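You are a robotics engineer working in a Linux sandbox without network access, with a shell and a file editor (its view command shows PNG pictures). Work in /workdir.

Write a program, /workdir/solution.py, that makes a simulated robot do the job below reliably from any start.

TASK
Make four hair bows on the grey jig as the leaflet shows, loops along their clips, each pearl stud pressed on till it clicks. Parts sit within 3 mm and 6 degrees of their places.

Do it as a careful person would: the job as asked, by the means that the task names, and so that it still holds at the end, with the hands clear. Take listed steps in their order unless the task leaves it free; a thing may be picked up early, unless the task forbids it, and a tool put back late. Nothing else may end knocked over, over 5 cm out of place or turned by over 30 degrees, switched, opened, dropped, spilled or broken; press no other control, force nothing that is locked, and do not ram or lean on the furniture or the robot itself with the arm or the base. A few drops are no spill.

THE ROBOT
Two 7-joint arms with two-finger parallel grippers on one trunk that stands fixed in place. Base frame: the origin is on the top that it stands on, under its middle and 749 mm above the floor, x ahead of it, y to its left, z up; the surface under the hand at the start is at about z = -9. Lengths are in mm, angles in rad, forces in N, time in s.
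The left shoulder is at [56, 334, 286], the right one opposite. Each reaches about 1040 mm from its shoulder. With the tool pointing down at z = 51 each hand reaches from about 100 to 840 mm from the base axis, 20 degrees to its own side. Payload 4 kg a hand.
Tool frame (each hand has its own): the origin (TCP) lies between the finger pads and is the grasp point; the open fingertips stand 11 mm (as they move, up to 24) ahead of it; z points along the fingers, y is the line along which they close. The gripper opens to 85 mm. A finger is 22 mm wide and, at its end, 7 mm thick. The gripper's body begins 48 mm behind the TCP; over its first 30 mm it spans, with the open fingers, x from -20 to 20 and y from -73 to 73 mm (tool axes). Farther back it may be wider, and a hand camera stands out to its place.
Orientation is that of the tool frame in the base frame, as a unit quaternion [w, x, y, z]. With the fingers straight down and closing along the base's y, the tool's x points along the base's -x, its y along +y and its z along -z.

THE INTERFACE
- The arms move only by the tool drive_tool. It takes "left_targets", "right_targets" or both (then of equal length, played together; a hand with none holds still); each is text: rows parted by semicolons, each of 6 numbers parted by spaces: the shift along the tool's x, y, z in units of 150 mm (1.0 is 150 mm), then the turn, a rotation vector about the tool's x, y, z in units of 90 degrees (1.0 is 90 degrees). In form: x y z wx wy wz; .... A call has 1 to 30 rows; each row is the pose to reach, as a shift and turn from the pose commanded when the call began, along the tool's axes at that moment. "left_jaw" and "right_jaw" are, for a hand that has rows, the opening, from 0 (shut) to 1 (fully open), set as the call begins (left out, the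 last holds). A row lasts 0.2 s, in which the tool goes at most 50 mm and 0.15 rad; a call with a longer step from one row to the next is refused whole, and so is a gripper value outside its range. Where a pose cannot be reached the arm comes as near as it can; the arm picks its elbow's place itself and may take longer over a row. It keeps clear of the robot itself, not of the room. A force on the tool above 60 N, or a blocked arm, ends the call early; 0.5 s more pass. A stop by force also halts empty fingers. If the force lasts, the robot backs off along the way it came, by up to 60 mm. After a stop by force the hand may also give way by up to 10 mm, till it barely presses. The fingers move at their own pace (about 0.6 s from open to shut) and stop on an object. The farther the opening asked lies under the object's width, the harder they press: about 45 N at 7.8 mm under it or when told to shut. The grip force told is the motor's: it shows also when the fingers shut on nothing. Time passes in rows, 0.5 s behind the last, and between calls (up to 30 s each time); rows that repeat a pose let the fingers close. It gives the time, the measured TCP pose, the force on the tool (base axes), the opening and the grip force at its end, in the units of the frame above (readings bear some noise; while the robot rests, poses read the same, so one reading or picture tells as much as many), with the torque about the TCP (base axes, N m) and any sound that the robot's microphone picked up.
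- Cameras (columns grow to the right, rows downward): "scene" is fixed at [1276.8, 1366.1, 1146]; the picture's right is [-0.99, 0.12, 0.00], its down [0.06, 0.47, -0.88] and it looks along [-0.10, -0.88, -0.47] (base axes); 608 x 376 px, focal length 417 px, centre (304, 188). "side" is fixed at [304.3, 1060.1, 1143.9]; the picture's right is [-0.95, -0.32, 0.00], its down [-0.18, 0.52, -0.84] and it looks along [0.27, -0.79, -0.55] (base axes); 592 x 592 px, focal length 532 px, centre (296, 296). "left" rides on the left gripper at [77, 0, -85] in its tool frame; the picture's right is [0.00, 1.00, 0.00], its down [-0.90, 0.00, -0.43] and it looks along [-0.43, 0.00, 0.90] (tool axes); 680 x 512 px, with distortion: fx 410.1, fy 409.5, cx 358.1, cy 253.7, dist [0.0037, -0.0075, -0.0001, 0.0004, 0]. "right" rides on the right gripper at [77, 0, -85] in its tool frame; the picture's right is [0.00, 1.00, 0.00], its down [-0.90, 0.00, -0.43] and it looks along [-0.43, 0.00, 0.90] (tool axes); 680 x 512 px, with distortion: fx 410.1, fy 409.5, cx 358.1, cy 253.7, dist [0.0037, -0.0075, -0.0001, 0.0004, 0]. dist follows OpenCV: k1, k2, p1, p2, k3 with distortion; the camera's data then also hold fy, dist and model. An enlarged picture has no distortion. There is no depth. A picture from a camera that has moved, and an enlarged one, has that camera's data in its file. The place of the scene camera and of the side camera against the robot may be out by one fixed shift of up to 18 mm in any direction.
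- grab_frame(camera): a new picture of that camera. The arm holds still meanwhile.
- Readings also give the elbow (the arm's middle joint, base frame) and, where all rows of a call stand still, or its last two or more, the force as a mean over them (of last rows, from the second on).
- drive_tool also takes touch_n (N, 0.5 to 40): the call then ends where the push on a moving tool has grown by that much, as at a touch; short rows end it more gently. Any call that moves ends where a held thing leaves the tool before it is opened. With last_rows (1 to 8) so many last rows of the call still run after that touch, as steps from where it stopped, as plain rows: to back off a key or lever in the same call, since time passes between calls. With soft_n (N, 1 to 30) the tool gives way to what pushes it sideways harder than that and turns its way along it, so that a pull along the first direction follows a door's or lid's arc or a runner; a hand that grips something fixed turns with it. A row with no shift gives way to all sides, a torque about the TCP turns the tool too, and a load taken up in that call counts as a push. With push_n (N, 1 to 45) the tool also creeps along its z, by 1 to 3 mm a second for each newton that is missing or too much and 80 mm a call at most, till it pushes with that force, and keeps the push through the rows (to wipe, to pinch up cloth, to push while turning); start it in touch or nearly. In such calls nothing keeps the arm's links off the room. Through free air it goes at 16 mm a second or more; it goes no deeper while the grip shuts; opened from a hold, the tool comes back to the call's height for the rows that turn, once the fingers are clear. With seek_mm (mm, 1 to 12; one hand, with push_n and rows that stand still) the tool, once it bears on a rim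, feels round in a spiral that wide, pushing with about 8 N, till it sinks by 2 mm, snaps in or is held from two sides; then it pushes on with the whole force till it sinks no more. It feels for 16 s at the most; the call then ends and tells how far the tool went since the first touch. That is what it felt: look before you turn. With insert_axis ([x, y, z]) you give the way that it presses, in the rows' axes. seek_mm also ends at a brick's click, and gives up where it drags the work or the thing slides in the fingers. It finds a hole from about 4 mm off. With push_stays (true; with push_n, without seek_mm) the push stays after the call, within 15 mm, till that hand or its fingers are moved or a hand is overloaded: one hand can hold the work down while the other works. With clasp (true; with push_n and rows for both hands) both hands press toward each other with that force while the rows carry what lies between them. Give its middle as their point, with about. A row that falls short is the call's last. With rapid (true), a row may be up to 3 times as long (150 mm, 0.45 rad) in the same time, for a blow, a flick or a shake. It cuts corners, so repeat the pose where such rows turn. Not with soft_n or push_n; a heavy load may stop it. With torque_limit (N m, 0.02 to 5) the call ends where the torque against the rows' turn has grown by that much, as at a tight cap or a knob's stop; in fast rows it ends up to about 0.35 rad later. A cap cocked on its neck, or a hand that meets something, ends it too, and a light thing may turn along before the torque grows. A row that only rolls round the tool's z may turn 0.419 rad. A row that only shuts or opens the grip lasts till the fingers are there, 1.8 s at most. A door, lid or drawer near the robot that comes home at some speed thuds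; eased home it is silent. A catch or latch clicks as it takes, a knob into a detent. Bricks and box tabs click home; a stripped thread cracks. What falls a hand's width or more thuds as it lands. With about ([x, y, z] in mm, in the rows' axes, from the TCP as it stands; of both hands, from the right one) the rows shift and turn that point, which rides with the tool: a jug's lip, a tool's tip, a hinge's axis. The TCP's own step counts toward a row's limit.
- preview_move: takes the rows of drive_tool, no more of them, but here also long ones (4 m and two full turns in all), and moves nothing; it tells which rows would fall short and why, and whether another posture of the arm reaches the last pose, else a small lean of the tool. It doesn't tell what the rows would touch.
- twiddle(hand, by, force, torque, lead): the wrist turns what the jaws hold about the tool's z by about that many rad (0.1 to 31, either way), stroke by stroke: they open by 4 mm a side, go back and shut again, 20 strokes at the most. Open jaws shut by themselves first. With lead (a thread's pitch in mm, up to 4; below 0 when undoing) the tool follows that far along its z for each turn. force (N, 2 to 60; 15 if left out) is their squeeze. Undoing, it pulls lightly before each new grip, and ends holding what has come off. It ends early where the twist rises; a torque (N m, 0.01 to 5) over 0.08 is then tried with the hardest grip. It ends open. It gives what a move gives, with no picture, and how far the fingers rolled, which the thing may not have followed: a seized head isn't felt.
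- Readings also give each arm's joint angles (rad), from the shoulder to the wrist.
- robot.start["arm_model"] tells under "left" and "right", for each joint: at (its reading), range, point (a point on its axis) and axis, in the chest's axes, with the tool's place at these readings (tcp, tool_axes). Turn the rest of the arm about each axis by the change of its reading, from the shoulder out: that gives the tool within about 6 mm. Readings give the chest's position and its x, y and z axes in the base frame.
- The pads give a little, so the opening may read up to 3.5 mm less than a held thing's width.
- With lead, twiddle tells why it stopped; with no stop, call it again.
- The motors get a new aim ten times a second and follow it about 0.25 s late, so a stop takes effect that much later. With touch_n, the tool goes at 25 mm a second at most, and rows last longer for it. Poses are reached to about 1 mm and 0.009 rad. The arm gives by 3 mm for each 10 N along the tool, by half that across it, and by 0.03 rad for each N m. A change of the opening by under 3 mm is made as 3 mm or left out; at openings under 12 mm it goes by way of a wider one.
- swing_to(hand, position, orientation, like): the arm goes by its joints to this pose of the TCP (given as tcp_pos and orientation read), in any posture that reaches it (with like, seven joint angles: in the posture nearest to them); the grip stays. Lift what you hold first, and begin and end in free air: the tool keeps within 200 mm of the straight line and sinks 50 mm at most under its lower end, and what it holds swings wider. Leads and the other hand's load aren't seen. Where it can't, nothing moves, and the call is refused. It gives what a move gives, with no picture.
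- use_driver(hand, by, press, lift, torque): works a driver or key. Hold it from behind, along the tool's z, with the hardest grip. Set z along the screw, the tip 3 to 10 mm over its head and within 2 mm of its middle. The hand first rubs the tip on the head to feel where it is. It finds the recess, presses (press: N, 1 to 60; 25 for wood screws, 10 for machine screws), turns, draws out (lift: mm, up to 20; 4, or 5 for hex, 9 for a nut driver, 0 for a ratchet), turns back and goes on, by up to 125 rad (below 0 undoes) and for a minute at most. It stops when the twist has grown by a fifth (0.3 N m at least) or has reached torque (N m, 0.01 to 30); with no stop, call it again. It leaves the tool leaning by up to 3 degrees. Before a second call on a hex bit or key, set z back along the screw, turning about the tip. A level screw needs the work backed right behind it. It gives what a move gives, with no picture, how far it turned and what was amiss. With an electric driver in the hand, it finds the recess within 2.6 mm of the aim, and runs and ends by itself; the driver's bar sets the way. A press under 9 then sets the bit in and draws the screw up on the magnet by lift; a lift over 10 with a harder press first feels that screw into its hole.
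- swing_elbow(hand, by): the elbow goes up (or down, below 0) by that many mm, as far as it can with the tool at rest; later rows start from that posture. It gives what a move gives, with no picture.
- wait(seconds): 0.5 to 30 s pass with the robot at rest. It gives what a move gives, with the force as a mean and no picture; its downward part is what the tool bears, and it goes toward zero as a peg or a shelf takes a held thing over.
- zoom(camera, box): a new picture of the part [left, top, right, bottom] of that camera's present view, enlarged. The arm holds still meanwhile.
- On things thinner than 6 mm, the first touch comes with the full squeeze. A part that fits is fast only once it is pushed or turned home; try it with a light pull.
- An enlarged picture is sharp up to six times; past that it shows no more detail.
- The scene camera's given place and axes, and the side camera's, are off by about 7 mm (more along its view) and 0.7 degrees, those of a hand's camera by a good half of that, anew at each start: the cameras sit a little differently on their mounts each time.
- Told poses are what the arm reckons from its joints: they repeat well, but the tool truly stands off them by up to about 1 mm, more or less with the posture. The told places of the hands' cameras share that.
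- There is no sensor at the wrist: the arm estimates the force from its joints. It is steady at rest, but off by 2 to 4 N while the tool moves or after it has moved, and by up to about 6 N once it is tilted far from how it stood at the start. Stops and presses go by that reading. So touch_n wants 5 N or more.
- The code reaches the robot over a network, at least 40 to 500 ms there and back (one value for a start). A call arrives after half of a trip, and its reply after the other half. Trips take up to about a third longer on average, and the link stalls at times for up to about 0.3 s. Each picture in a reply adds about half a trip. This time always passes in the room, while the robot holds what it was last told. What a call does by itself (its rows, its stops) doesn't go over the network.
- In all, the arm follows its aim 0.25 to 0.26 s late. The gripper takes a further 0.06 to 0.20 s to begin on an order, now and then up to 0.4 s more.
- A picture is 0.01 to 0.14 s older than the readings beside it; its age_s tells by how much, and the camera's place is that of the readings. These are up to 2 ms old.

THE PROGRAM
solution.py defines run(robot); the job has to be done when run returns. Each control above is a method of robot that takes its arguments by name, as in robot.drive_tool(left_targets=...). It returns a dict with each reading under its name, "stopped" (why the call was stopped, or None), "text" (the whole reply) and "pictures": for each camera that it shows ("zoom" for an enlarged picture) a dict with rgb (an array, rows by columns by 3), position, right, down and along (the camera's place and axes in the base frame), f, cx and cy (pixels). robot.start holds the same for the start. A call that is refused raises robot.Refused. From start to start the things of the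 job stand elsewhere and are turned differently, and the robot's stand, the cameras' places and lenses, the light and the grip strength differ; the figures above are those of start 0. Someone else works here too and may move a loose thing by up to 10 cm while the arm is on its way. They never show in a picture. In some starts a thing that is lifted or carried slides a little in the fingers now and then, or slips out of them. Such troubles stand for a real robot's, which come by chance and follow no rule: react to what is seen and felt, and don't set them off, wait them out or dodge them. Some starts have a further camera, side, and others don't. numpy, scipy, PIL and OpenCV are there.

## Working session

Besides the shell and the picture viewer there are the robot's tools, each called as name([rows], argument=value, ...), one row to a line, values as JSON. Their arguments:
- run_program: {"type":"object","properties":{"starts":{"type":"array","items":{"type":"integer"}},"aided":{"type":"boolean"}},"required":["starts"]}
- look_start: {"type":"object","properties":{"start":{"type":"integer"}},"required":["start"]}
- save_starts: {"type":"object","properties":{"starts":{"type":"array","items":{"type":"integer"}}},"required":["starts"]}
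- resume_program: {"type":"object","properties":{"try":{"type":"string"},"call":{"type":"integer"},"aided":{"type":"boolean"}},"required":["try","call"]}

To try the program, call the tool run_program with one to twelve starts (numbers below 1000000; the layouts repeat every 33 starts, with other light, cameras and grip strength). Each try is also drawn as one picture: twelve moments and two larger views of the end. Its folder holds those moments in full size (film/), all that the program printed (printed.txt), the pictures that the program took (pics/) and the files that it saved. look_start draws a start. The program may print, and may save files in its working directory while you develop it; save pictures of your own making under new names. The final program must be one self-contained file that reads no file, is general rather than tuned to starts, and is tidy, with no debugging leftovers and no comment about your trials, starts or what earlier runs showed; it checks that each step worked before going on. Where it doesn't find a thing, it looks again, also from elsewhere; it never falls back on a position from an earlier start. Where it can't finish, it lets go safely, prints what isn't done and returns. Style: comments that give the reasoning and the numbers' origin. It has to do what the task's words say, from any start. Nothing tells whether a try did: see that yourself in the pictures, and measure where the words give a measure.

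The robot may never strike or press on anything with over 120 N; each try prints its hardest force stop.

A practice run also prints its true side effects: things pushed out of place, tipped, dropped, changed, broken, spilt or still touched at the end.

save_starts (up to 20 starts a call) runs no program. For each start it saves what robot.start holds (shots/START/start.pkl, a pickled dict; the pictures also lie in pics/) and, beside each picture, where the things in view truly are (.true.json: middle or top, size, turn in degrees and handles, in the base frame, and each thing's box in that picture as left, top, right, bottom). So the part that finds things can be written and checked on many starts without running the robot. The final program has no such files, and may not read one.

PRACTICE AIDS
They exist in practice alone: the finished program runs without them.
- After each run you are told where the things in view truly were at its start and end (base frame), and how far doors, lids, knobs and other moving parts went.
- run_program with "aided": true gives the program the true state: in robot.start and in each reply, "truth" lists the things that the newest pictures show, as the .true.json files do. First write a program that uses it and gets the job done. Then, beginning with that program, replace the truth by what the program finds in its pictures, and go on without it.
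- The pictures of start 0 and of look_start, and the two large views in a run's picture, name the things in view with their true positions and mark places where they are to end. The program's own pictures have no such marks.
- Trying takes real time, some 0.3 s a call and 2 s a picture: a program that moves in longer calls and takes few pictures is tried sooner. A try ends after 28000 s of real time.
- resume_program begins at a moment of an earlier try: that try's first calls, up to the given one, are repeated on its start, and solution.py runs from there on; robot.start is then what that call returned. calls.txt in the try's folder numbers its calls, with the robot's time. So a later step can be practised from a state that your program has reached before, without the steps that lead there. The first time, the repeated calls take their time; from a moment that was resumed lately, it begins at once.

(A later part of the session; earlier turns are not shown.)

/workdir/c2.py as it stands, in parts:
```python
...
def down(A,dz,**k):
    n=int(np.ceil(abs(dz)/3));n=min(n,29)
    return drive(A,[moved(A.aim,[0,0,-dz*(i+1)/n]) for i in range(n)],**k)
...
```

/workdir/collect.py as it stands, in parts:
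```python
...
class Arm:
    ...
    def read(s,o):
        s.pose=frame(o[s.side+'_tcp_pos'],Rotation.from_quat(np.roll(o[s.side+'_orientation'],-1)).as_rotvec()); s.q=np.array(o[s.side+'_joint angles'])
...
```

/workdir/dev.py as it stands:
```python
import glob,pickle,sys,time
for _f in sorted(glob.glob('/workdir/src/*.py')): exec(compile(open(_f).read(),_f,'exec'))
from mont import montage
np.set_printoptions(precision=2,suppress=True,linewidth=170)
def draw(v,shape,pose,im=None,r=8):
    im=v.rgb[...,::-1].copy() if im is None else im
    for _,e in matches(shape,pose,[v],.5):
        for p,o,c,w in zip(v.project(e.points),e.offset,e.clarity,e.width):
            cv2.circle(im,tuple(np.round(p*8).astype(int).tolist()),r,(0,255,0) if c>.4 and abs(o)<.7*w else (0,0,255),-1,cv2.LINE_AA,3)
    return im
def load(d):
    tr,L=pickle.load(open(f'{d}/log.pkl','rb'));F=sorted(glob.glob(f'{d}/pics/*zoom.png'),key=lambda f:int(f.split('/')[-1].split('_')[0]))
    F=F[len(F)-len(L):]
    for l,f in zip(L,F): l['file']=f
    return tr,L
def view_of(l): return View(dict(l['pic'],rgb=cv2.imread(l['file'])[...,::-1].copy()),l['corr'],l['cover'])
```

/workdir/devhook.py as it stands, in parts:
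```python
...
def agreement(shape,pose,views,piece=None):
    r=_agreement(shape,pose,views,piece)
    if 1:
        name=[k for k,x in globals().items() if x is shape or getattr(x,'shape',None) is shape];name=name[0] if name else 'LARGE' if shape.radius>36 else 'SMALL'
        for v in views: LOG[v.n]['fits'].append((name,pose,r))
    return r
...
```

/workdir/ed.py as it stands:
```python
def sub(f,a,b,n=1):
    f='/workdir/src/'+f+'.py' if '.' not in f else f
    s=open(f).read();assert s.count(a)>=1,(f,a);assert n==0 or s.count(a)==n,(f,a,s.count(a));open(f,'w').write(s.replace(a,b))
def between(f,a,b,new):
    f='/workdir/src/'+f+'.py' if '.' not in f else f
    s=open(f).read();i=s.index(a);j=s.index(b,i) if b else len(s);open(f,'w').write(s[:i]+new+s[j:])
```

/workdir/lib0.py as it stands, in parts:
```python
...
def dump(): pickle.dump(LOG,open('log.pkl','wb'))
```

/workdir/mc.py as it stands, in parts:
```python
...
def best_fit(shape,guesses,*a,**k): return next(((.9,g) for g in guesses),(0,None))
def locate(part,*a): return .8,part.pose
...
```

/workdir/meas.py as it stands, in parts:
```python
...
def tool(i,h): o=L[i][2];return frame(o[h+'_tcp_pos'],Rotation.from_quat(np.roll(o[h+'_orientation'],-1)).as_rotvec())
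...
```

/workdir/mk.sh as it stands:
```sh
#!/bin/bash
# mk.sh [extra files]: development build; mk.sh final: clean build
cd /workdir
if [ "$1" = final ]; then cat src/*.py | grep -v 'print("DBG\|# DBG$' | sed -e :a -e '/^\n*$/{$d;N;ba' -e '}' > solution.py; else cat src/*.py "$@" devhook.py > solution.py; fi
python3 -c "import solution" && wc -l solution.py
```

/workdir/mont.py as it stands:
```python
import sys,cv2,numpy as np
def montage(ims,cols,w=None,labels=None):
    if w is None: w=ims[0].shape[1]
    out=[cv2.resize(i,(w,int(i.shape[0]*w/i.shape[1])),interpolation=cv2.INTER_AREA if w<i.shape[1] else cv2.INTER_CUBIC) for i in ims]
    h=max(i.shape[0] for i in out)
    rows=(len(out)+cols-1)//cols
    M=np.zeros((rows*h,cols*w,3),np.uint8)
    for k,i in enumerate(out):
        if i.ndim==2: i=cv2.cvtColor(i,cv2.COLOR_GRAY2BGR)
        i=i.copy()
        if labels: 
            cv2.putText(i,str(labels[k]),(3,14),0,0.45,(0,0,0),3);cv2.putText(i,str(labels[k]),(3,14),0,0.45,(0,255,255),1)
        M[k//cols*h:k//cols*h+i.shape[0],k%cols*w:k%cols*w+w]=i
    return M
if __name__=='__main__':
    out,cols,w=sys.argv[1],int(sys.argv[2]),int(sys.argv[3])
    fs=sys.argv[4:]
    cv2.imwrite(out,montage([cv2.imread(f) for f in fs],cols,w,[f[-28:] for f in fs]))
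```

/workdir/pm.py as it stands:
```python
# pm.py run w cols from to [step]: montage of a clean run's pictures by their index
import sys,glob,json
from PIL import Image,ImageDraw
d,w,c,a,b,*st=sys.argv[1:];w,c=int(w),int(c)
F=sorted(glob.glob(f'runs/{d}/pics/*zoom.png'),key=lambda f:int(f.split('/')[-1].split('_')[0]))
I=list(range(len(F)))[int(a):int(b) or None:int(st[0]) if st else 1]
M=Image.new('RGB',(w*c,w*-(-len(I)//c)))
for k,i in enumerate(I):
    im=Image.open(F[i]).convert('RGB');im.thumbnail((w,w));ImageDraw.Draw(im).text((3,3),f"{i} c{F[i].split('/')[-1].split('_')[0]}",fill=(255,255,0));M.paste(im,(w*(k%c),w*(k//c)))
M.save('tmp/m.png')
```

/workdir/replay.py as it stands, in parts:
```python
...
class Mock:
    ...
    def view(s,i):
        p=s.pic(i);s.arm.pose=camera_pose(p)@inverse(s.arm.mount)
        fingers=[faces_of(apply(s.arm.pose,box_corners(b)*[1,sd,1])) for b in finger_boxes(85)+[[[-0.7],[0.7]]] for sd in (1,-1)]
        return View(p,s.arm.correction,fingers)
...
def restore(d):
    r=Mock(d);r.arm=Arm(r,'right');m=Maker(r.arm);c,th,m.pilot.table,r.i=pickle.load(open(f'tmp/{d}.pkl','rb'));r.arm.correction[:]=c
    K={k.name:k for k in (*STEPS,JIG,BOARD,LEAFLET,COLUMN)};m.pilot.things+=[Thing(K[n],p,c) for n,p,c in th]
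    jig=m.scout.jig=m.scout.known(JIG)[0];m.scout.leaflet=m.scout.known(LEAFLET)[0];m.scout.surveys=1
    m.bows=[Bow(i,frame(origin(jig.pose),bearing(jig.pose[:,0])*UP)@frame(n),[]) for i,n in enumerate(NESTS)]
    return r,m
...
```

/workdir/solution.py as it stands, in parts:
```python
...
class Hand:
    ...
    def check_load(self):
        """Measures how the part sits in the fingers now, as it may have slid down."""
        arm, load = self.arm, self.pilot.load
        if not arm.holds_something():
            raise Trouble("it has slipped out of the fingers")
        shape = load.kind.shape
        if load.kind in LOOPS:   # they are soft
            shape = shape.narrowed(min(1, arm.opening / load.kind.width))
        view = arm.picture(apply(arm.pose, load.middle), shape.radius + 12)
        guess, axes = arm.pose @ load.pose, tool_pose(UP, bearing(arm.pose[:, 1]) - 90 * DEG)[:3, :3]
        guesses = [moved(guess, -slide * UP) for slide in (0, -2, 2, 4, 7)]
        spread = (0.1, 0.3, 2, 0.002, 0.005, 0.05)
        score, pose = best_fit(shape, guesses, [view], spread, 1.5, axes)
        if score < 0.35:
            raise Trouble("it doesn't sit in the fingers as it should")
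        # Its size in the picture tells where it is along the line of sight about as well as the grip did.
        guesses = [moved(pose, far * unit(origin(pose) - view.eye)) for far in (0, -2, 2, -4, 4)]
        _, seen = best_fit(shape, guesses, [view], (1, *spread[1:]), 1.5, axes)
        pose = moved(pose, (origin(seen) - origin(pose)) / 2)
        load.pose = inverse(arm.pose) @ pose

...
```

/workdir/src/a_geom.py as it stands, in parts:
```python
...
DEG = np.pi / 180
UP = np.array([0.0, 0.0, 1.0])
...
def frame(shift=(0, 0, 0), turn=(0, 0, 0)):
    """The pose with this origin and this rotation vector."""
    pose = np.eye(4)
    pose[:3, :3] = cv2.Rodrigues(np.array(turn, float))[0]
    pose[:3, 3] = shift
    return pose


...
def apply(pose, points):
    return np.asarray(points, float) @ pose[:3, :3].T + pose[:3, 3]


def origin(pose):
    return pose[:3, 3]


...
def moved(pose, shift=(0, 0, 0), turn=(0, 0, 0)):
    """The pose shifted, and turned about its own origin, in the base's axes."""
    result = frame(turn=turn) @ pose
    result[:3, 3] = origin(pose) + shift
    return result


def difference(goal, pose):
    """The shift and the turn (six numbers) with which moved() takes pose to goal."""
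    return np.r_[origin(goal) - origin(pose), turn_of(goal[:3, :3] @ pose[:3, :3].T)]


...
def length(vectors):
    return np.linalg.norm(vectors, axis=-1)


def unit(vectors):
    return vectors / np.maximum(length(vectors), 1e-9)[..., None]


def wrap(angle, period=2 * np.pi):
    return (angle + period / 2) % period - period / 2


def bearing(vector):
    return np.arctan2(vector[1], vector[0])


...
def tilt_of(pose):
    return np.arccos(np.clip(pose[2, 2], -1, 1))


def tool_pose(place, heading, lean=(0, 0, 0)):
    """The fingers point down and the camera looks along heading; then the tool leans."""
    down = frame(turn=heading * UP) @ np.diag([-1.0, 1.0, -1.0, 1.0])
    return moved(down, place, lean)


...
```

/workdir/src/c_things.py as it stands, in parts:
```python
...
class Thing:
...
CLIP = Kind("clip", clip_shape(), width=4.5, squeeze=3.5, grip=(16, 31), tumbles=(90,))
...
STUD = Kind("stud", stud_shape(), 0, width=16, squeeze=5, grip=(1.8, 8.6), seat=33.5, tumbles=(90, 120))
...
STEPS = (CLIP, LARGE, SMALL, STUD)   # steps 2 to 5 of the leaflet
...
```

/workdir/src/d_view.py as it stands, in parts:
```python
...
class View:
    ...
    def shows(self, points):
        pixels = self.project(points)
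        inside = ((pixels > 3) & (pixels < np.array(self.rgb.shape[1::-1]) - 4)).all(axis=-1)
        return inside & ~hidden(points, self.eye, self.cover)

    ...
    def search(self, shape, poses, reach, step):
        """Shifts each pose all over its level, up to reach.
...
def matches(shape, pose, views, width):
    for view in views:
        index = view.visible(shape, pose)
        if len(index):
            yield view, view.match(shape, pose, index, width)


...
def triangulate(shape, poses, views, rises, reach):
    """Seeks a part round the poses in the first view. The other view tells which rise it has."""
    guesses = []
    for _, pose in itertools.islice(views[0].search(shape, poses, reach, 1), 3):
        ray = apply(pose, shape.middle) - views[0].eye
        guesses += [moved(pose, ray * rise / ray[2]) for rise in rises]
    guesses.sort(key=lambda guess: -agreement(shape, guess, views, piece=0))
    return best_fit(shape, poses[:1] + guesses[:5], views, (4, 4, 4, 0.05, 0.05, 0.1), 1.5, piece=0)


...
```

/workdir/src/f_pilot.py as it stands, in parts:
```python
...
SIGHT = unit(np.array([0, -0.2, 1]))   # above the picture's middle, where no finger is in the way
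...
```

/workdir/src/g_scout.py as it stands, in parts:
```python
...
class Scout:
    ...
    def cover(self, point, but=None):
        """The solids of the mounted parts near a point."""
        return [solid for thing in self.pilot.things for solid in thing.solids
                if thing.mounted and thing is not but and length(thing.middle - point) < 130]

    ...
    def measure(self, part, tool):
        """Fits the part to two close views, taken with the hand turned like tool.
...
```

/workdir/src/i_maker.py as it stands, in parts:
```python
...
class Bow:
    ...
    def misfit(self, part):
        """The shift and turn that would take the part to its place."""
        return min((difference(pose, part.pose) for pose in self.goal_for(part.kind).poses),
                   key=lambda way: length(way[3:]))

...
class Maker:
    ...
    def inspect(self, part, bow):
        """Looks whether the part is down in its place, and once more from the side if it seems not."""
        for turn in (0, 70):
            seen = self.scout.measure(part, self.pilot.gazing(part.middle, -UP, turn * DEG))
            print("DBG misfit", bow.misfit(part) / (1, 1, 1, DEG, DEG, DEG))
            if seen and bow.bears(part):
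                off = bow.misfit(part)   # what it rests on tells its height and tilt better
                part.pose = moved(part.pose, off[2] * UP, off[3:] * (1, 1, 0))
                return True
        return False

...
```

View /workdir/tmp/m.png

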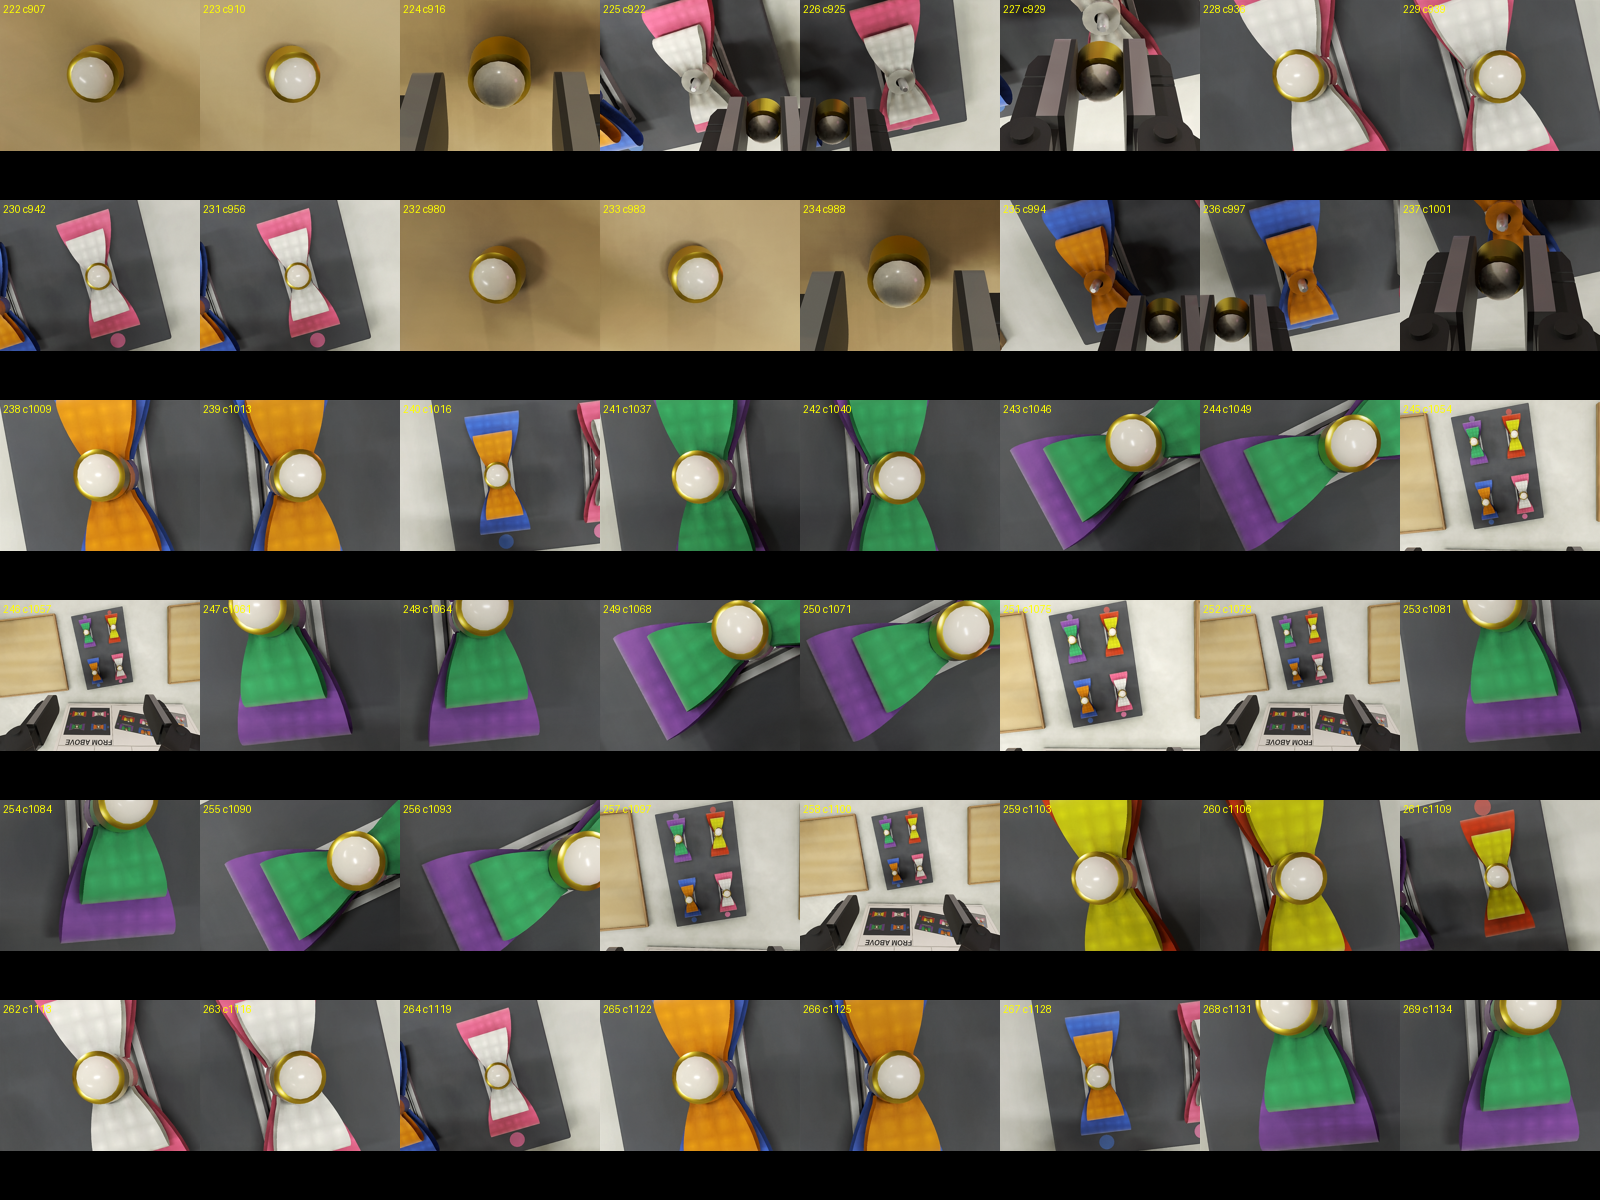

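```bash
cd /workdir && export OMP_NUM_THREADS=1 && cat > t33.py <<'EOF'
from replay import *
import dev
r,m=restore('035_start5014');b=m.bows[0]
b.parts=[Thing(k,b.site@frame(k.seat*UP),mounted=True) for k in STEPS];m.pilot.things+=b.parts;p=b.parts[-1]
for ids in ((242,241),(244,243),(319,318),(323,322)):
  V=[r.view(i) for i in ids]
  for v in V: v.cover+=m.scout.cover(p.middle,but=p)
  for dz in (0,1):
    q=replace(p,pose=moved(p.pose,dz*np.array([.5,.5,0])))
    s,pose=locate(q,V,range(-12,13,3));true=best_fit(STUD.shape,[p.pose],V,(4,4,4,.05,.05,.1),1.5,piece=0)
    print(ids,[round(v.grain,2) for v in V],round(s,2),difference(pose,p.pose),'true',round(true[0],2),difference(true[1],p.pose)[:3],[[e.span.sum().round(),e.span[STUD.shape.piece[e.index]==0].sum().round()] for P in (pose,true[1]) for _,e in matches(STUD.shape,P,V,.5)])
EOF
python t33.py | sed 's/np.float64//g'
```

```text
(242, 241) [0.36, 0.37] 0.94 [ 0.9   0.29 -0.08  0.   -0.01 -0.  ] true 0.93 [ 0.87  0.28 -0.04] [[(121.0), (105.0)], [(130.0), (114.0)], [(121.0), (105.0)], [(130.0), (114.0)]]
(242, 241) [0.36, 0.37] 0.93 [ 0.9   0.29 -0.04  0.   -0.01 -0.  ] true 0.93 [ 0.87  0.28 -0.04] [[(121.0), (105.0)], [(130.0), (114.0)], [(121.0), (105.0)], [(130.0), (114.0)]]
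(244, 243) [0.38, 0.37] 0.96 [ 0.54  0.27  0.99  0.   -0.    0.  ] true 0.96 [0.54 0.27 0.99] [[(133.0), (115.0)], [(128.0), (113.0)], [(133.0), (115.0)], [(128.0), (113.0)]]
(244, 243) [0.38, 0.37] 0.96 [ 0.55  0.27  0.97  0.   -0.    0.  ] true 0.96 [0.54 0.27 0.99] [[(133.0), (115.0)], [(128.0), (113.0)], [(133.0), (115.0)], [(128.0), (113.0)]]
(319, 318) [0.39, 0.4] 0.98 [ 0.7   0.33  1.06  0.   -0.    0.  ] true 0.98 [0.7  0.33 1.06] [[(132.0), (115.0)], [(133.0), (115.0)], [(132.0), (115.0)], [(133.0), (115.0)]]
(319, 318) [0.39, 0.4] 0.98 [ 0.7   0.33  1.06  0.   -0.    0.  ] true 0.98 [0.7  0.33 1.06] [[(132.0), (115.0)], [(133.0), (115.0)], [(132.0), (115.0)], [(133.0), (115.0)]]
(323, 322) [0.38, 0.39] 0.98 [ 0.86  0.38  0.52  0.   -0.    0.  ] true 0.98 [0.86 0.38 0.52] [[(133.0), (115.0)], [(134.0), (116.0)], [(133.0), (115.0)], [(134.0), (116.0)]]
(323, 322) [0.38, 0.39] 0.98 [ 0.86  0.38  0.52  0.   -0.    0.  ] true 0.98 [0.86 0.38 0.52] [[(133.0), (115.0)], [(134.0), (116.0)], [(133.0), (115.0)], [(134.0), (116.0)]]
```

```bash
cd /workdir && export OMP_NUM_THREADS=1 && cat > t33.py <<'EOF'
from replay import *
import dev
r,m=restore('035_start5014');b=m.bows[0]
b.parts=[Thing(k,b.site@frame(k.seat*UP),mounted=True) for k in STEPS];m.pilot.things+=b.parts;p=b.parts[-1]
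for i in (241,243,247,249,253,318,322):
    r.view(i);print(i,apply(r.arm.pose,apply(r.arm.mount,SIGHT*190)-(0,35,0))-p.middle)
g=np.random.default_rng(0)
for n in range(40):
    for t in b.parts: t.pose=moved(b.site@frame(t.kind.seat*UP),np.r_[g.normal(0,.3,2)+(.7,.3),0],UP*(g.uniform(0,6) if t.kind is STUD else g.normal(0,.02)))
    V=[r.view(i) for i in (242,241)]
    for v in V: v.cover+=m.scout.cover(p.middle,but=p)
    s,pose=locate(p,V,range(-12,13,3))
    if length(difference(pose,p.pose)[:3])>2: print(n,round(s,2),difference(pose,p.pose),[[e.span.sum().round(),e.span[STUD.shape.piece[e.index]==0].sum().round()] for P in (pose,) for _,e in matches(STUD.shape,P,V,.5)])
EOF
python t33.py | sed 's/np.float64//g'
```

```text
241 [ 1.95  0.57 -0.34]
243 [ -6.75 -12.87 -11.83]
247 [ -7.06 -18.79 -14.9 ]
249 [ -8.   -17.84 -14.71]
253 [-15.38 -12.17 -20.93]
318 [  0.18  -1.58 -27.06]
322 [ -4.98  -5.94 -34.05]
```

```bash
cd /workdir && export OMP_NUM_THREADS=1 && cat > t33.py <<'EOF'
from replay import *
import dev,time
r,m=restore('035_start5014');b=m.bows[0]
for b in m.bows[::-1]:
    b.parts=[Thing(k,b.site@frame(k.seat*UP),mounted=True) for k in STEPS];m.pilot.things+=b.parts;p=b.parts[-1]
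g=np.random.default_rng(int(sys.argv[1]));t0=time.time()
for n in range(60):
    for t in b.parts: t.pose=moved(b.site@frame(t.kind.seat*UP),np.r_[g.normal(0,.4,2)+((1.9,.6) if t is p else (.7,.3)),0],UP*(g.uniform(0,6) if t.kind is STUD else g.normal(0,.03)))
    V=[r.view(i) for i in (242,241)]
    for v in V: v.cover+=m.scout.cover(p.middle,but=p)
    s,pose=locate(p,V,range(-12,13,3))
    if length(difference(pose,p.pose)[:3])>3 or s<.85: print(n,round(s,2),difference(pose,p.pose),[[e.span.sum().round(),e.span[STUD.shape.piece[e.index]==0].sum().round()] for P in (pose,) for _,e in matches(STUD.shape,P,V,.5)],V[0].shows(apply(pose,STUD.shape.surface)).mean())
print(time.time()-t0,[len(k.shape.surface) for k in STEPS])
EOF
(python t33.py 0 & python t33.py 1; wait) | sed 's/np.float64//g'
```

```text
36.08327794075012 [1471, 2879, 1701, 609]
37.46928691864014 [1471, 2879, 1701, 609]
```

```bash
cd /workdir && export OMP_NUM_THREADS=1 && cat > t34.py <<'EOF'
from replay import *
import dev,time
r,m=restore('035_start5014');b=m.bows[0]
for b in m.bows[::-1]:
    b.parts=[Thing(k,moved(b.site@frame(k.seat*UP),(.8,.3,0)),mounted=True) for k in STEPS];m.pilot.things+=b.parts;p=b.parts[-1]
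g=np.random.default_rng(0)
V=[r.view(i) for i in (242,241)]
for v in V: v.cover+=m.scout.cover(p.middle,but=p)
R=[]
for n in range(100):
    s,pose=best_fit(STUD.shape,[moved(p.pose,g.normal(0,1.5,3)+(-7.5,-13,-11.8))],V,(4,4,4,.05,.05,.1),1.5,piece=0)
    R.append((round(s,2),n,difference(pose,p.pose)[:3],[[e.span.sum().round(),e.span[STUD.shape.piece[e.index]==0].sum().round()] for _,e in matches(STUD.shape,pose,V,.5)],V[0].shows(apply(pose,STUD.shape.surface)).mean().round(2)))
for x in sorted(R)[::-1][:6]: print(x)
print(V[0].shows(apply(p.pose,STUD.shape.surface)).mean())
for s,pose in itertools.islice(V[0].search(STUD.shape,[p.pose],12,1),6): print(round(s,2),difference(pose,p.pose)[:3])
EOF
sed -i 's/g.normal(0,.4,2)+((1.9,.6)/g.normal(0,.9 if t is p else .3,2)+((1.5,.6)/; s/range(60)/range(200)/' t33.py
(python t34.py & python t33.py 1; wait) | sed 's/np.float64//g'
```

```text
((0.83), 86, array([ -9.14,  -9.27, -13.06]), [[(10.0), (10.0)], [(1.0), (1.0)]], (0.19))
((0.74), 63, array([ -8.31, -16.03, -12.66]), [[(2.0), (2.0)], [(8.0), (8.0)]], (0.13))
((0.72), 82, array([ -8.33,  -8.76, -12.63]), [[(11.0), (11.0)], [(4.0), (4.0)]], (0.2))
((0.66), 92, array([ -7.5 , -13.85, -13.13]), [[(4.0), (4.0)], [(9.0), (9.0)]], (0.12))
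((0.65), 32, array([ -7.45, -13.76, -13.27]), [[(4.0), (4.0)], [(10.0), (10.0)]], (0.12))
((0.64), 58, array([ -7.32, -12.96, -12.95]), [[(4.0), (4.0)], [(6.0), (6.0)]], (0.12))
0.9474548440065681
0.9 [0. 0. 0.]
0.26 [-5.  2.  0.]
0.23 [-12.  -8.   0.]
0.23 [ 4. 12.  0.]
0.21 [ -8. -12.   0.]
0.2 [-1.  6.  0.]
22 0.92 [-3.5   0.3  -0.05  0.    0.    0.  ] [[(131.0), (115.0)], [(131.0), (115.0)]] 0.9474548440065681
185 0.92 [-1.61 -2.75 -0.07  0.   -0.   -0.  ] [[(130.0), (113.0)], [(133.0), (116.0)]] 0.9474548440065681
115.20527267456055 [1471, 2879, 1701, 609]
```

```bash
cd /workdir && python - <<'EOF'
from ed import *
sub('d_view',"""    guesses.sort(key=lambda guess: -agreement(shape, guess, views, piece=0))
""","""    # The little that would show of a part sunk in a bow fits the ribbon's weave anywhere.
    guesses = [guess for guess in guesses if views[0].shows(apply(guess, shape.surface[::13])).mean() > 0.4]
    guesses.sort(key=lambda guess: -agreement(shape, guess, views, piece=0))
""")
EOF
python pm.py 035_start5014 200 8 66 122
```

```text
(no output)
```

View /workdir/tmp/m.png

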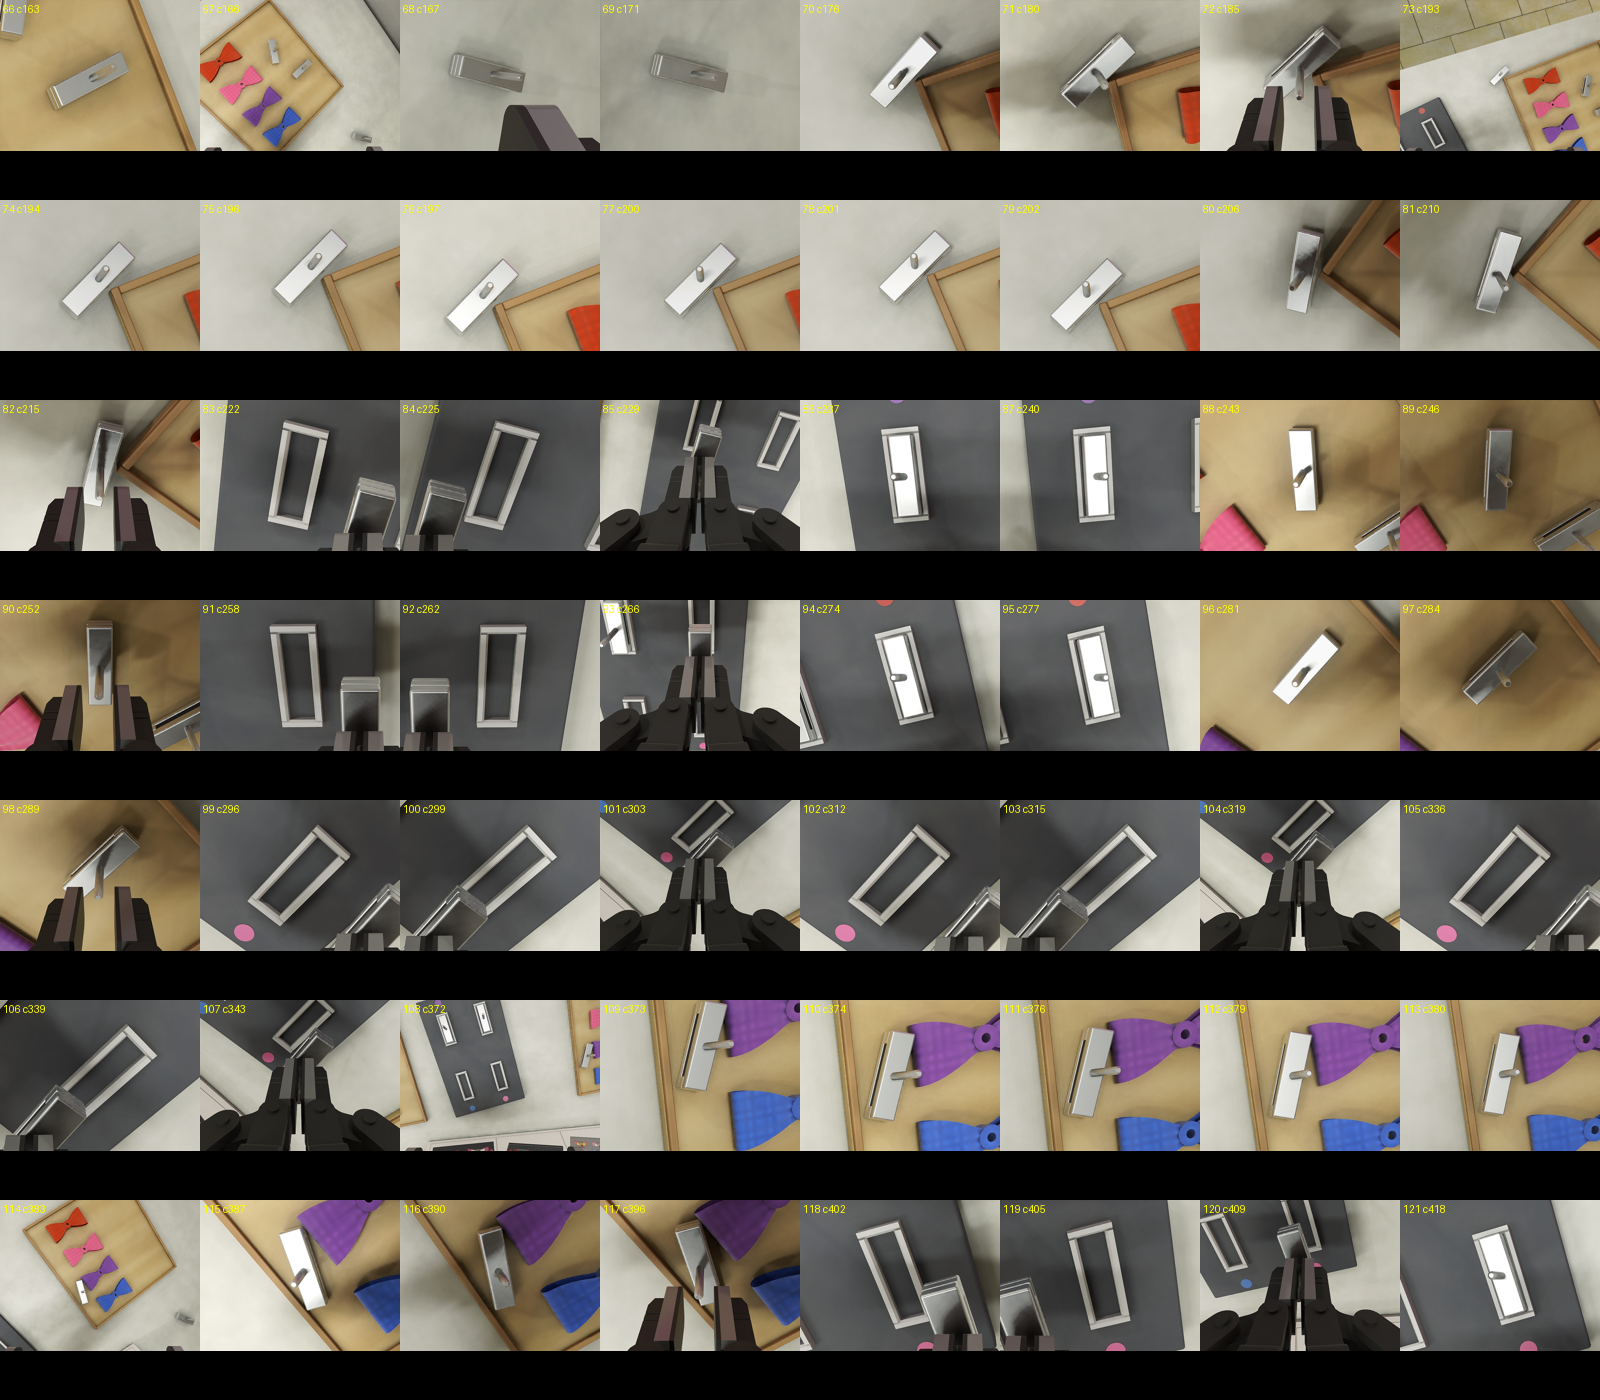

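```bash
cd /workdir && cat clipsonly.py && python - <<'EOF'
from ed import *
sub('i_maker',"""        for turn in (0, 70):
            seen = self.scout.measure(""","""        for turn in (0, 70):
            off = bow.misfit(part)   # each look starts from its place, so that no bad fit is carried on
            part.pose = moved(part.pose, off[:3], off[3:] * (1, 1, 0))
            seen = self.scout.measure(""")
EOF
./mk.sh clipsonly.py
```

```text
# ---- dev only: stops after the clips ----
_mount=Maker.mount
def mount(self,kind,bow):
    if kind is not CLIP:
        for b in self.bows: b.setbacks=99
        return
    _mount(self,kind,bow)
Maker.mount=mount
LIMIT=3000
2076 solution.py
```

run_program(starts=[5014,11020], aided=true)

```text
start 5014: the program ran to its end; ended at 394 s after 348 calls; force stops 0; side effects: none; picture: runs/037_start5014/film.png
truly, at the start (base frame, mm): bow jig middle [431.0, 6.0, 3.0], turned 52.0 degrees; bow clip middle [562.0, -460.0, 13.0], turned 78.0 degrees; large ribbon loop middle [659.0, -177.0, 6.0], turned 135.0 degrees; small ribbon loop middle [253.0, 134.0, 6.0], turned 143.0 degrees; bow clip middle [706.0, -299.0, 21.0], turned 139.0 degrees; large ribbon loop middle [698.0, -134.0, 6.0], turned 137.0 degrees; small ribbon loop middle [214.0, 91.0, 6.0], turned 140.0 degrees; bow clip middle [734.0, -236.0, 21.0], turned -166.0 degrees; large ribbon loop middle [581.0, -263.0, 6.0], turned 139.0 degrees; small ribbon loop middle [312.0, 243.0, 6.0], turned -173.0 degrees; bow clip middle [665.0, -44.0, 13.0], turned 165.0 degrees; large ribbon loop middle [620.0, -220.0, 6.0], turned 141.0 degrees; small ribbon loop middle [292.0, 177.0, 6.0], turned 134.0 degrees; pearl stud middle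 [154.0, 177.0, 8.0], turned 76.0 degrees; pearl stud middle [249.0, 258.0, 8.0], turned 160.0 degrees; pearl stud middle [190.0, 143.0, 8.0], turned -88.0 degrees
truly, at the end (base frame, mm): bow jig middle [431.0, 6.0, 3.0], turned 52.0 degrees; bow clip middle [365.0, -16.0, 29.0], turned -128.0 degrees; large ribbon loop middle [659.0, -177.0, 6.0], turned 135.0 degrees; small ribbon loop middle [253.0, 134.0, 6.0], turned 143.0 degrees; bow clip middle [425.0, -62.0, 29.0], turned -128.0 degrees; large ribbon loop middle [698.0, -134.0, 6.0], turned 137.0 degrees; small ribbon loop middle [214.0, 91.0, 6.0], turned 140.0 degrees; bow clip middle [497.0, 28.0, 29.0], turned -129.0 degrees; large ribbon loop middle [581.0, -263.0, 6.0], turned 139.0 degrees; small ribbon loop middle [312.0, 243.0, 6.0], turned -173.0 degrees; bow clip middle [436.0, 75.0, 29.0], turned -129.0 degrees; large ribbon loop middle [620.0, -220.0, 6.0], turned 141.0 degrees; small ribbon loop middle [292.0, 177.0, 6.0], turned 134.0 degrees; pearl stud middle [154.0, 177.0, 8.0], turned 76.0 degrees; pearl stud middle [249.0, 258.0, 8.0], turned 160.0 degrees; pearl stud middle [190.0, 143.0, 8.0], turned -88.0 degrees
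The clip for bow 4: stopped in row 5 (right hand): the held thing left the tool; the commanded pose
Not done: all from the large loop for bow 1 on; all from the large loop for bow 2 on; all from the l

start 11020: the program ran to its end; ended at 887 s after 560 calls; force stops 0; side effects: none; picture: runs/037_start11020/film.png
truly, at the start (base frame, mm): bow jig middle [431.0, 6.0, 3.0], turned 52.0 degrees; large ribbon loop middle [659.0, -177.0, 6.0], turned 135.0 degrees; small ribbon loop middle [253.0, 134.0, 6.0], turned 143.0 degrees; bow clip middle [706.0, -299.0, 21.0], turned 139.0 degrees; large ribbon loop middle [698.0, -134.0, 6.0], turned 137.0 degrees; small ribbon loop middle [214.0, 91.0, 6.0], turned 140.0 degrees; bow clip middle [734.0, -236.0, 21.0], turned -166.0 degrees; large ribbon loop middle [581.0, -263.0, 6.0], turned 139.0 degrees; small ribbon loop middle [312.0, 243.0, 6.0], turned -173.0 degrees; bow clip middle [665.0, -44.0, 13.0], turned 165.0 degrees; large ribbon loop middle [620.0, -220.0, 6.0], turned 141.0 degrees; small ribbon loop middle [292.0, 177.0, 6.0], turned 134.0 degrees; pearl stud middle [154.0, 177.0, 8.0], turned 76.0 degrees; pearl stud middle [249.0, 258.0, 8.0], turned 160.0 degrees; pearl stud middle [190.0, 143.0, 8.0], turned -88.0 degrees; pearl stud middle [335.0, 320.0, 0.0], turned -6.0 degrees
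truly, at the end (base frame, mm): bow jig middle [431.0, 6.0, 3.0], turned 52.0 degrees; bow clip middle [366.0, -16.0, 29.0], turned -128.0 degrees; large ribbon loop middle [659.0, -177.0, 6.0], turned 135.0 degrees; small ribbon loop middle [253.0, 134.0, 6.0], turned 143.0 degrees; bow clip middle [425.0, -64.0, 29.0], turned -128.0 degrees; large ribbon loop middle [698.0, -134.0, 6.0], turned 137.0 degrees; small ribbon loop middle [214.0, 91.0, 6.0], turned 140.0 degrees; bow clip middle [497.0, 28.0, 29.0], turned -128.0 degrees; large ribbon loop middle [581.0, -263.0, 6.0], turned 139.0 degrees; small ribbon loop middle [312.0, 243.0, 6.0], turned -173.0 degrees; bow clip middle [437.0, 75.0, 29.0], turned -128.0 degrees; large ribbon loop middle [620.0, -220.0, 6.0], turned 141.0 degrees; small ribbon loop middle [292.0, 177.0, 6.0], turned 134.0 degrees; pearl stud middle [154.0, 177.0, 8.0], turned 76.0 degrees; pearl stud middle [249.0, 258.0, 8.0], turned 160.0 degrees; pearl stud middle [190.0, 143.0, 8.0], turned -88.0 degrees
The clip for bow 1: stopped in row 5 (right hand): the held thing left the tool; the commanded pose
The clip for bow 3: it doesn't go down in its place
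Freeing the hand: stopped in row 11 (right hand): the held thing left the tool; the commanded pose i
The clip for bow 4: stopped in row 5 (right hand): the held thing left the tool; the commanded pose
Not done: all from the large loop for bow 1 on; all from the large loop for bow 2 on; all from the l
```

```bash
cd /workdir && awk '/==== clip 2/{c++} c==1' runs/037_start11020/log.txt | grep -v "cand\|swing" | head -40 | cut -c1-170; echo; awk '/==== clip 2/{c++} c==1' runs/037_start5014/log.txt | grep -v "cand\|swing" | head -14 | cut -c1-170
```

```text
 464.4 #101 ==== clip 2
 473.3 #103 measure clip 2 [ 705.89 -299.53   -0.28] [7.8  1.45 0.76] T[ 0.1 -0.1 -0.4] yaw -0.2 tilt 0
 473.3 #103 flat 0.68 T[-0.1 -0.2 -0.2] yaw -0.1 tilt 0
 478.8 #103 grasp [ 705.9  -299.17   40.16] -176 [-0.  0.] 13.5 [ 0.   -0.   40.23]
 481.7 #104 above [-0.61  0.2  -0.  ] 0.7
 487.5 #104 shut 4.3 51.8 [-0.01  0.09 39.68]
 495.9 #106 site 2 [-0.08 -0.08  0.  ] 0.87
 499.4 #107 load [ 0.    0.03 -2.22 -0.    0.01  1.64] 0.63 4.3 T[ 0.8 -0.6 -2.9] yaw 6.0 tilt 0
 505.3 #107 down [0. 0.] [0.76 0.56 6.06] [-0.4  0.8  1. ] 4.3
 512.4 #109 site 2 [0.03 0.17 0.  ] 0.9
 515.8 #110 load [ 0.    0.04  0.22 -0.   -0.01  1.53] 0.63 4.3 T[-0.4 -0.2 -0.7] yaw 4.4 tilt 0
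 522.0 #110 down [0. 0.] [0.33 0.42 4.18] [-0.3 -0.2  0.9] 4.3
 527.7 #110 down [1.5 0. ] [-0.2   0.14  4.08] [0.1 0.  1.6] 4.3
 535.0 #110 down [-1.5  0. ] [ 0.26 -0.01  4.08] [-0.2 -0.2  1. ] 4.3
 542.4 #112 site 2 [ 0.06 -0.08 -0.  ] 0.85
 545.8 #113 load [ 0.    0.09  0.22  0.   -0.02  1.34] 0.67 4.3 T[-1.2 -0.4  1.1] yaw 3.4 tilt 0
 552.0 #113 down [0. 0.] [0.13 0.1  3.88] [0.5 1.7 0.4] 4.3
 558.0 #113 down [0.75 1.3 ] [0.35 0.03 3.68] [0.5 0.1 0. ] 4.3
 563.6 #113 down [-0.75 -1.3 ] [-0.09  0.07  3.78] [-0.1  0.3  1.5] 4.3
 569.5 #113 down [-0.75  1.3 ] [ 0.35 -0.4   3.68] [ 0.3  0.2 -0.8] 4.3
 575.5 #113 down [ 0.75 -1.3 ] [0.11 0.3  3.58] [0.8 0.9 0.6] 4.3
 576.8 #113 The clip for bow 3: it doesn't go down in its place
 586.4 #114 !! drive_tool stopped in row 11 (right hand): the held thing left the tool; the commanded pose is now the measured one
 586.4 #114 Freeing the hand: stopped in row 11 (right hand): the held thing left the tool; the commanded pose is now the measured one
 636.2 #119 conf clip [ 707. -299.   20.] [7.38 0.75] T[-0.3 -0.5 -0.8] yaw -0.5 tilt 0
 636.2 #119 new clip [ 707. -299.   20.]

 253.5 #94 ==== clip 2
 259.8 #96 measure clip 2 [ 708.06 -298.54    0.8 ] [8.38 0.45 0.87] T[1.9 0.5 0.7] yaw -0.1 tilt 0
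 259.8 #96 flat 0.87 T[1.8 0.6 0.3] yaw -0.3 tilt 0
 263.5 #96 grasp [ 707.8  -298.44   40.65] -176 [-0. -0.] 13.5 [ 0.    0.   40.23]
 265.9 #97 above [ 0.33  0.12 -0.  ] 0.83
 270.9 #97 shut 4.5 56.9 [ 0.1  -0.43 40.18]
 277.6 #99 site 2 [-0.35  0.07 -0.  ] 0.8
 280.2 #100 load [-0.01 -0.02 -0.77 -0.    0.   -0.01] 0.74 4.5 T[ 1.5  0.8 -0.8] yaw -0.1 tilt 0
 283.7 #100 down [0. 0.] [ 0.06  0.   -0.1 ] [-0.3  0.   3.1] 4.5
 291.4 #102 measure clip 2 [428.01 -62.62   5.9 ] [13.48  3.01  0.78] T[ 2.1  0.  -2.2] yaw -0.0 tilt 0
 291.4 #102 flat 0.73 T[2.1 0.1 0.3] yaw 0.2 tilt 0
 291.4 #102 misfit [-1.33  0.04 -0.   -0.    0.   -0.14]
 291.4 #102 ==== clip 3
 298.4 #104 measure clip 2 [ 563.34 -460.4    -7.66] [-0.08  0.32  0.89] T[ 1.4 -0.5  0.2] yaw 0.2 tilt 0
```

```bash
cd /workdir && export OMP_NUM_THREADS=1 && cat dev.py | head -40; grep -h " load " runs/03[237]_start*/log.txt | grep -E " 4\.[0-9] T\[" | sed -E 's/.*yaw (-?[0-9.]+).*/\1/' | python -c "
import sys,numpy as np
a=abs(np.array(sys.stdin.read().split(),float));print(len(a),np.percentile(a,[50,90,97]),np.sort(a)[-10:])"
```

```text
import glob,pickle,sys,time
for _f in sorted(glob.glob('/workdir/src/*.py')): exec(compile(open(_f).read(),_f,'exec'))
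from mont import montage
np.set_printoptions(precision=2,suppress=True,linewidth=170)
def draw(v,shape,pose,im=None,r=8):
    im=v.rgb[...,::-1].copy() if im is None else im
    for _,e in matches(shape,pose,[v],.5):
        for p,o,c,w in zip(v.project(e.points),e.offset,e.clarity,e.width):
            cv2.circle(im,tuple(np.round(p*8).astype(int).tolist()),r,(0,255,0) if c>.4 and abs(o)<.7*w else (0,0,255),-1,cv2.LINE_AA,3)
    return im
def load(d):
    tr,L=pickle.load(open(f'{d}/log.pkl','rb'));F=sorted(glob.glob(f'{d}/pics/*zoom.png'),key=lambda f:int(f.split('/')[-1].split('_')[0]))
    F=F[len(F)-len(L):]
    for l,f in zip(L,F): l['file']=f
    return tr,L
def view_of(l): return View(dict(l['pic'],rgb=cv2.imread(l['file'])[...,::-1].copy()),l['corr'],l['cover'])
103 [0.5   1.3   1.994] [1.3 1.3 1.3 1.4 1.7 1.9 2.  3.4 4.4 6. ]
```

```bash
cd /workdir && export OMP_NUM_THREADS=1 && cat > t35.py <<'EOF'
from dev import *
def measure(view,guess,tool,yaws,ys):
    shape=CLIP.shape;axes=tool_pose(UP,bearing(tool[:,1])-90*DEG)[:3,:3]
    guesses=[moved(guess,-s*UP,y*DEG*UP) for y in yaws for s in (0,-2,2,4,7)]
    spread=(.1,.3,2,.002,.005,ys)
    score,pose=best_fit(shape,guesses,[view],spread,1.5,axes)
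    guesses=[moved(pose,far*unit(origin(pose)-view.eye)) for far in (0,-2,2,-4,4)]
    _,seen=best_fit(shape,guesses,[view],(1,*spread[1:]),1.5,axes)
    return score,moved(pose,(origin(seen)-origin(pose))/2)
R=[]
for d in sorted(glob.glob('runs/03[237]_start*'))[int(sys.argv[1])::2]:
    tr,L=load(d)
    for n,l in enumerate(L):
        if l['tag']!='check_load' or not l['fits'] or l['fits'][0][0]!='CLIP': continue
        pose=max(l['fits'][:5],key=lambda f:f[2])[1]
        if tilt_of(pose)>.1: continue
        mid=Thing(CLIP,pose).middle;c=[t for t in l['truth'] if 'bow clip' in t['name'] and length(t['centre']-mid)<12]
        if not c: continue
        t=c[0];e0=wrap(bearing(pose[:,0])/DEG-t['yaw'],180);ang=abs(wrap(t['yaw']-bearing(l['tool'][:,1])/DEG-90,180));v=view_of(l)
        row=[]
        for e in (0,7,-7):
            for yaws,ys in (((0,),.05),((0,5,-5,10,-10),.05)):
                s,p=measure(v,moved(pose,turn=(e-e0)*DEG*UP),l['tool'],yaws,ys);row.append((wrap(bearing(p[:,0])/DEG-t['yaw'],180),s,p[2,3]-pose[2,3]))
        R.append((d,n,ang,np.array(row)))
pickle.dump(R,open(f'tmp/t35_{sys.argv[1]}.pkl','wb'))
EOF
(python t35.py 0 & python t35.py 1; wait); python - <<'EOF'
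import pickle,numpy as np
np.set_printoptions(precision=2,suppress=True,linewidth=170)
R=sum((pickle.load(open(f'/workdir/tmp/t35_{k}.pkl','rb')) for k in (0,1)),[])
for lo,hi in ((0,20),(20,38),(38,65),(65,91)):
    A=np.array([r[3] for r in R if lo<=r[2]<hi])
    if len(A): print(lo,hi,len(A),'rms',np.sqrt((A[:,:,0]**2).mean(0)),'max',abs(A[:,:,0]).max(0),'score',A[:,:,1].mean(0),'dz',abs(A[:,:,2]).max(0))
for r in R:
    if '11020' in r[0]: print(r[1],round(r[2]),r[3][:,0],r[3][:,1])
EOF
```

```text
0 20 9 rms [0.5  0.5  5.28 1.1  4.55 1.12] max [0.92 0.92 6.64 2.12 5.48 1.76] score [0.86 0.86 0.57 0.85 0.67 0.85] dz [0.7  0.7  4.88 0.61 4.05 0.73]
20 38 20 rms [0.54 0.54 5.8  1.08 6.2  0.98] max [1.23 1.23 7.32 2.12 7.13 2.6 ] score [0.81 0.81 0.62 0.8  0.62 0.81] dz [2.51 2.51 8.65 2.37 8.41 3.24]
38 65 53 rms [0.54 0.54 5.59 1.11 5.52 1.19] max [1.2  1.2  7.33 1.99 6.78 2.66] score [0.79 0.79 0.63 0.79 0.61 0.79] dz [2.15 2.15 9.4  2.75 5.87 2.94]
65 91 14 rms [0.43 0.92 5.08 0.98 4.98 1.27] max [1.1  3.05 6.94 1.69 5.97 2.55] score [0.85 0.85 0.7  0.85 0.71 0.84] dz [3.33 3.33 1.98 1.73 2.48 2.05]
91 90 [ 0.02 -3.05  5.01  1.33 -4.5  -1.16] [0.84 0.85 0.8  0.85 0.83 0.84]
99 0 [-0.24 -0.24  5.19  0.29 -3.41 -0.62] [0.9  0.9  0.63 0.89 0.7  0.89]
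107 53 [ 0.02  0.02  5.78  1.91 -6.64  1.7 ] [0.73 0.73 0.63 0.75 0.53 0.75]
110 53 [-0.33 -0.33  5.53  1.78 -5.11 -0.77] [0.78 0.78 0.59 0.76 0.57 0.77]
113 53 [-0.3  -0.3   5.27 -1.09 -5.23 -0.9 ] [0.76 0.76 0.59 0.76 0.58 0.76]
125 30 [ 0.08  0.08  5.27  0.53 -6.11 -0.64] [0.82 0.82 0.69 0.81 0.61 0.81]
148 90 [-0.01 -0.01  4.58  1.21 -4.75  1.78] [0.86 0.86 0.83 0.86 0.83 0.85]
```

```bash
cd /workdir && python - <<'EOF'
from ed import *
sub('i_maker','''        """Measures how the part sits in the fingers now, as it may have slid down."""''','''        """Measures how the part sits in the fingers now: it may slide down, and a clip turn on its post."""''')
sub('i_maker',"""        guesses = [moved(guess, -slide * UP) for slide in (0, -2, 2, 4, 7)]
""","""        turns = np.radians([0, 5, -5, 10, -10] if load.kind is CLIP else [0])
        guesses = [moved(guess @ frame(turn=turn * UP), -slide * UP)
                   for turn in turns for slide in (0, -2, 2, 4, 7)]
""")
EOF
./mk.sh final; awk 'length>110' solution.py; grep -c DBG solution.py; python -c "print([(s,s%33) for s in range(3300,3312)])"
```

```text
1978 solution.py
0
[(3300, 0), (3301, 1), (3302, 2), (3303, 3), (3304, 4), (3305, 5), (3306, 6), (3307, 7), (3308, 8), (3309, 9), (3310, 10), (3311, 11)]
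```

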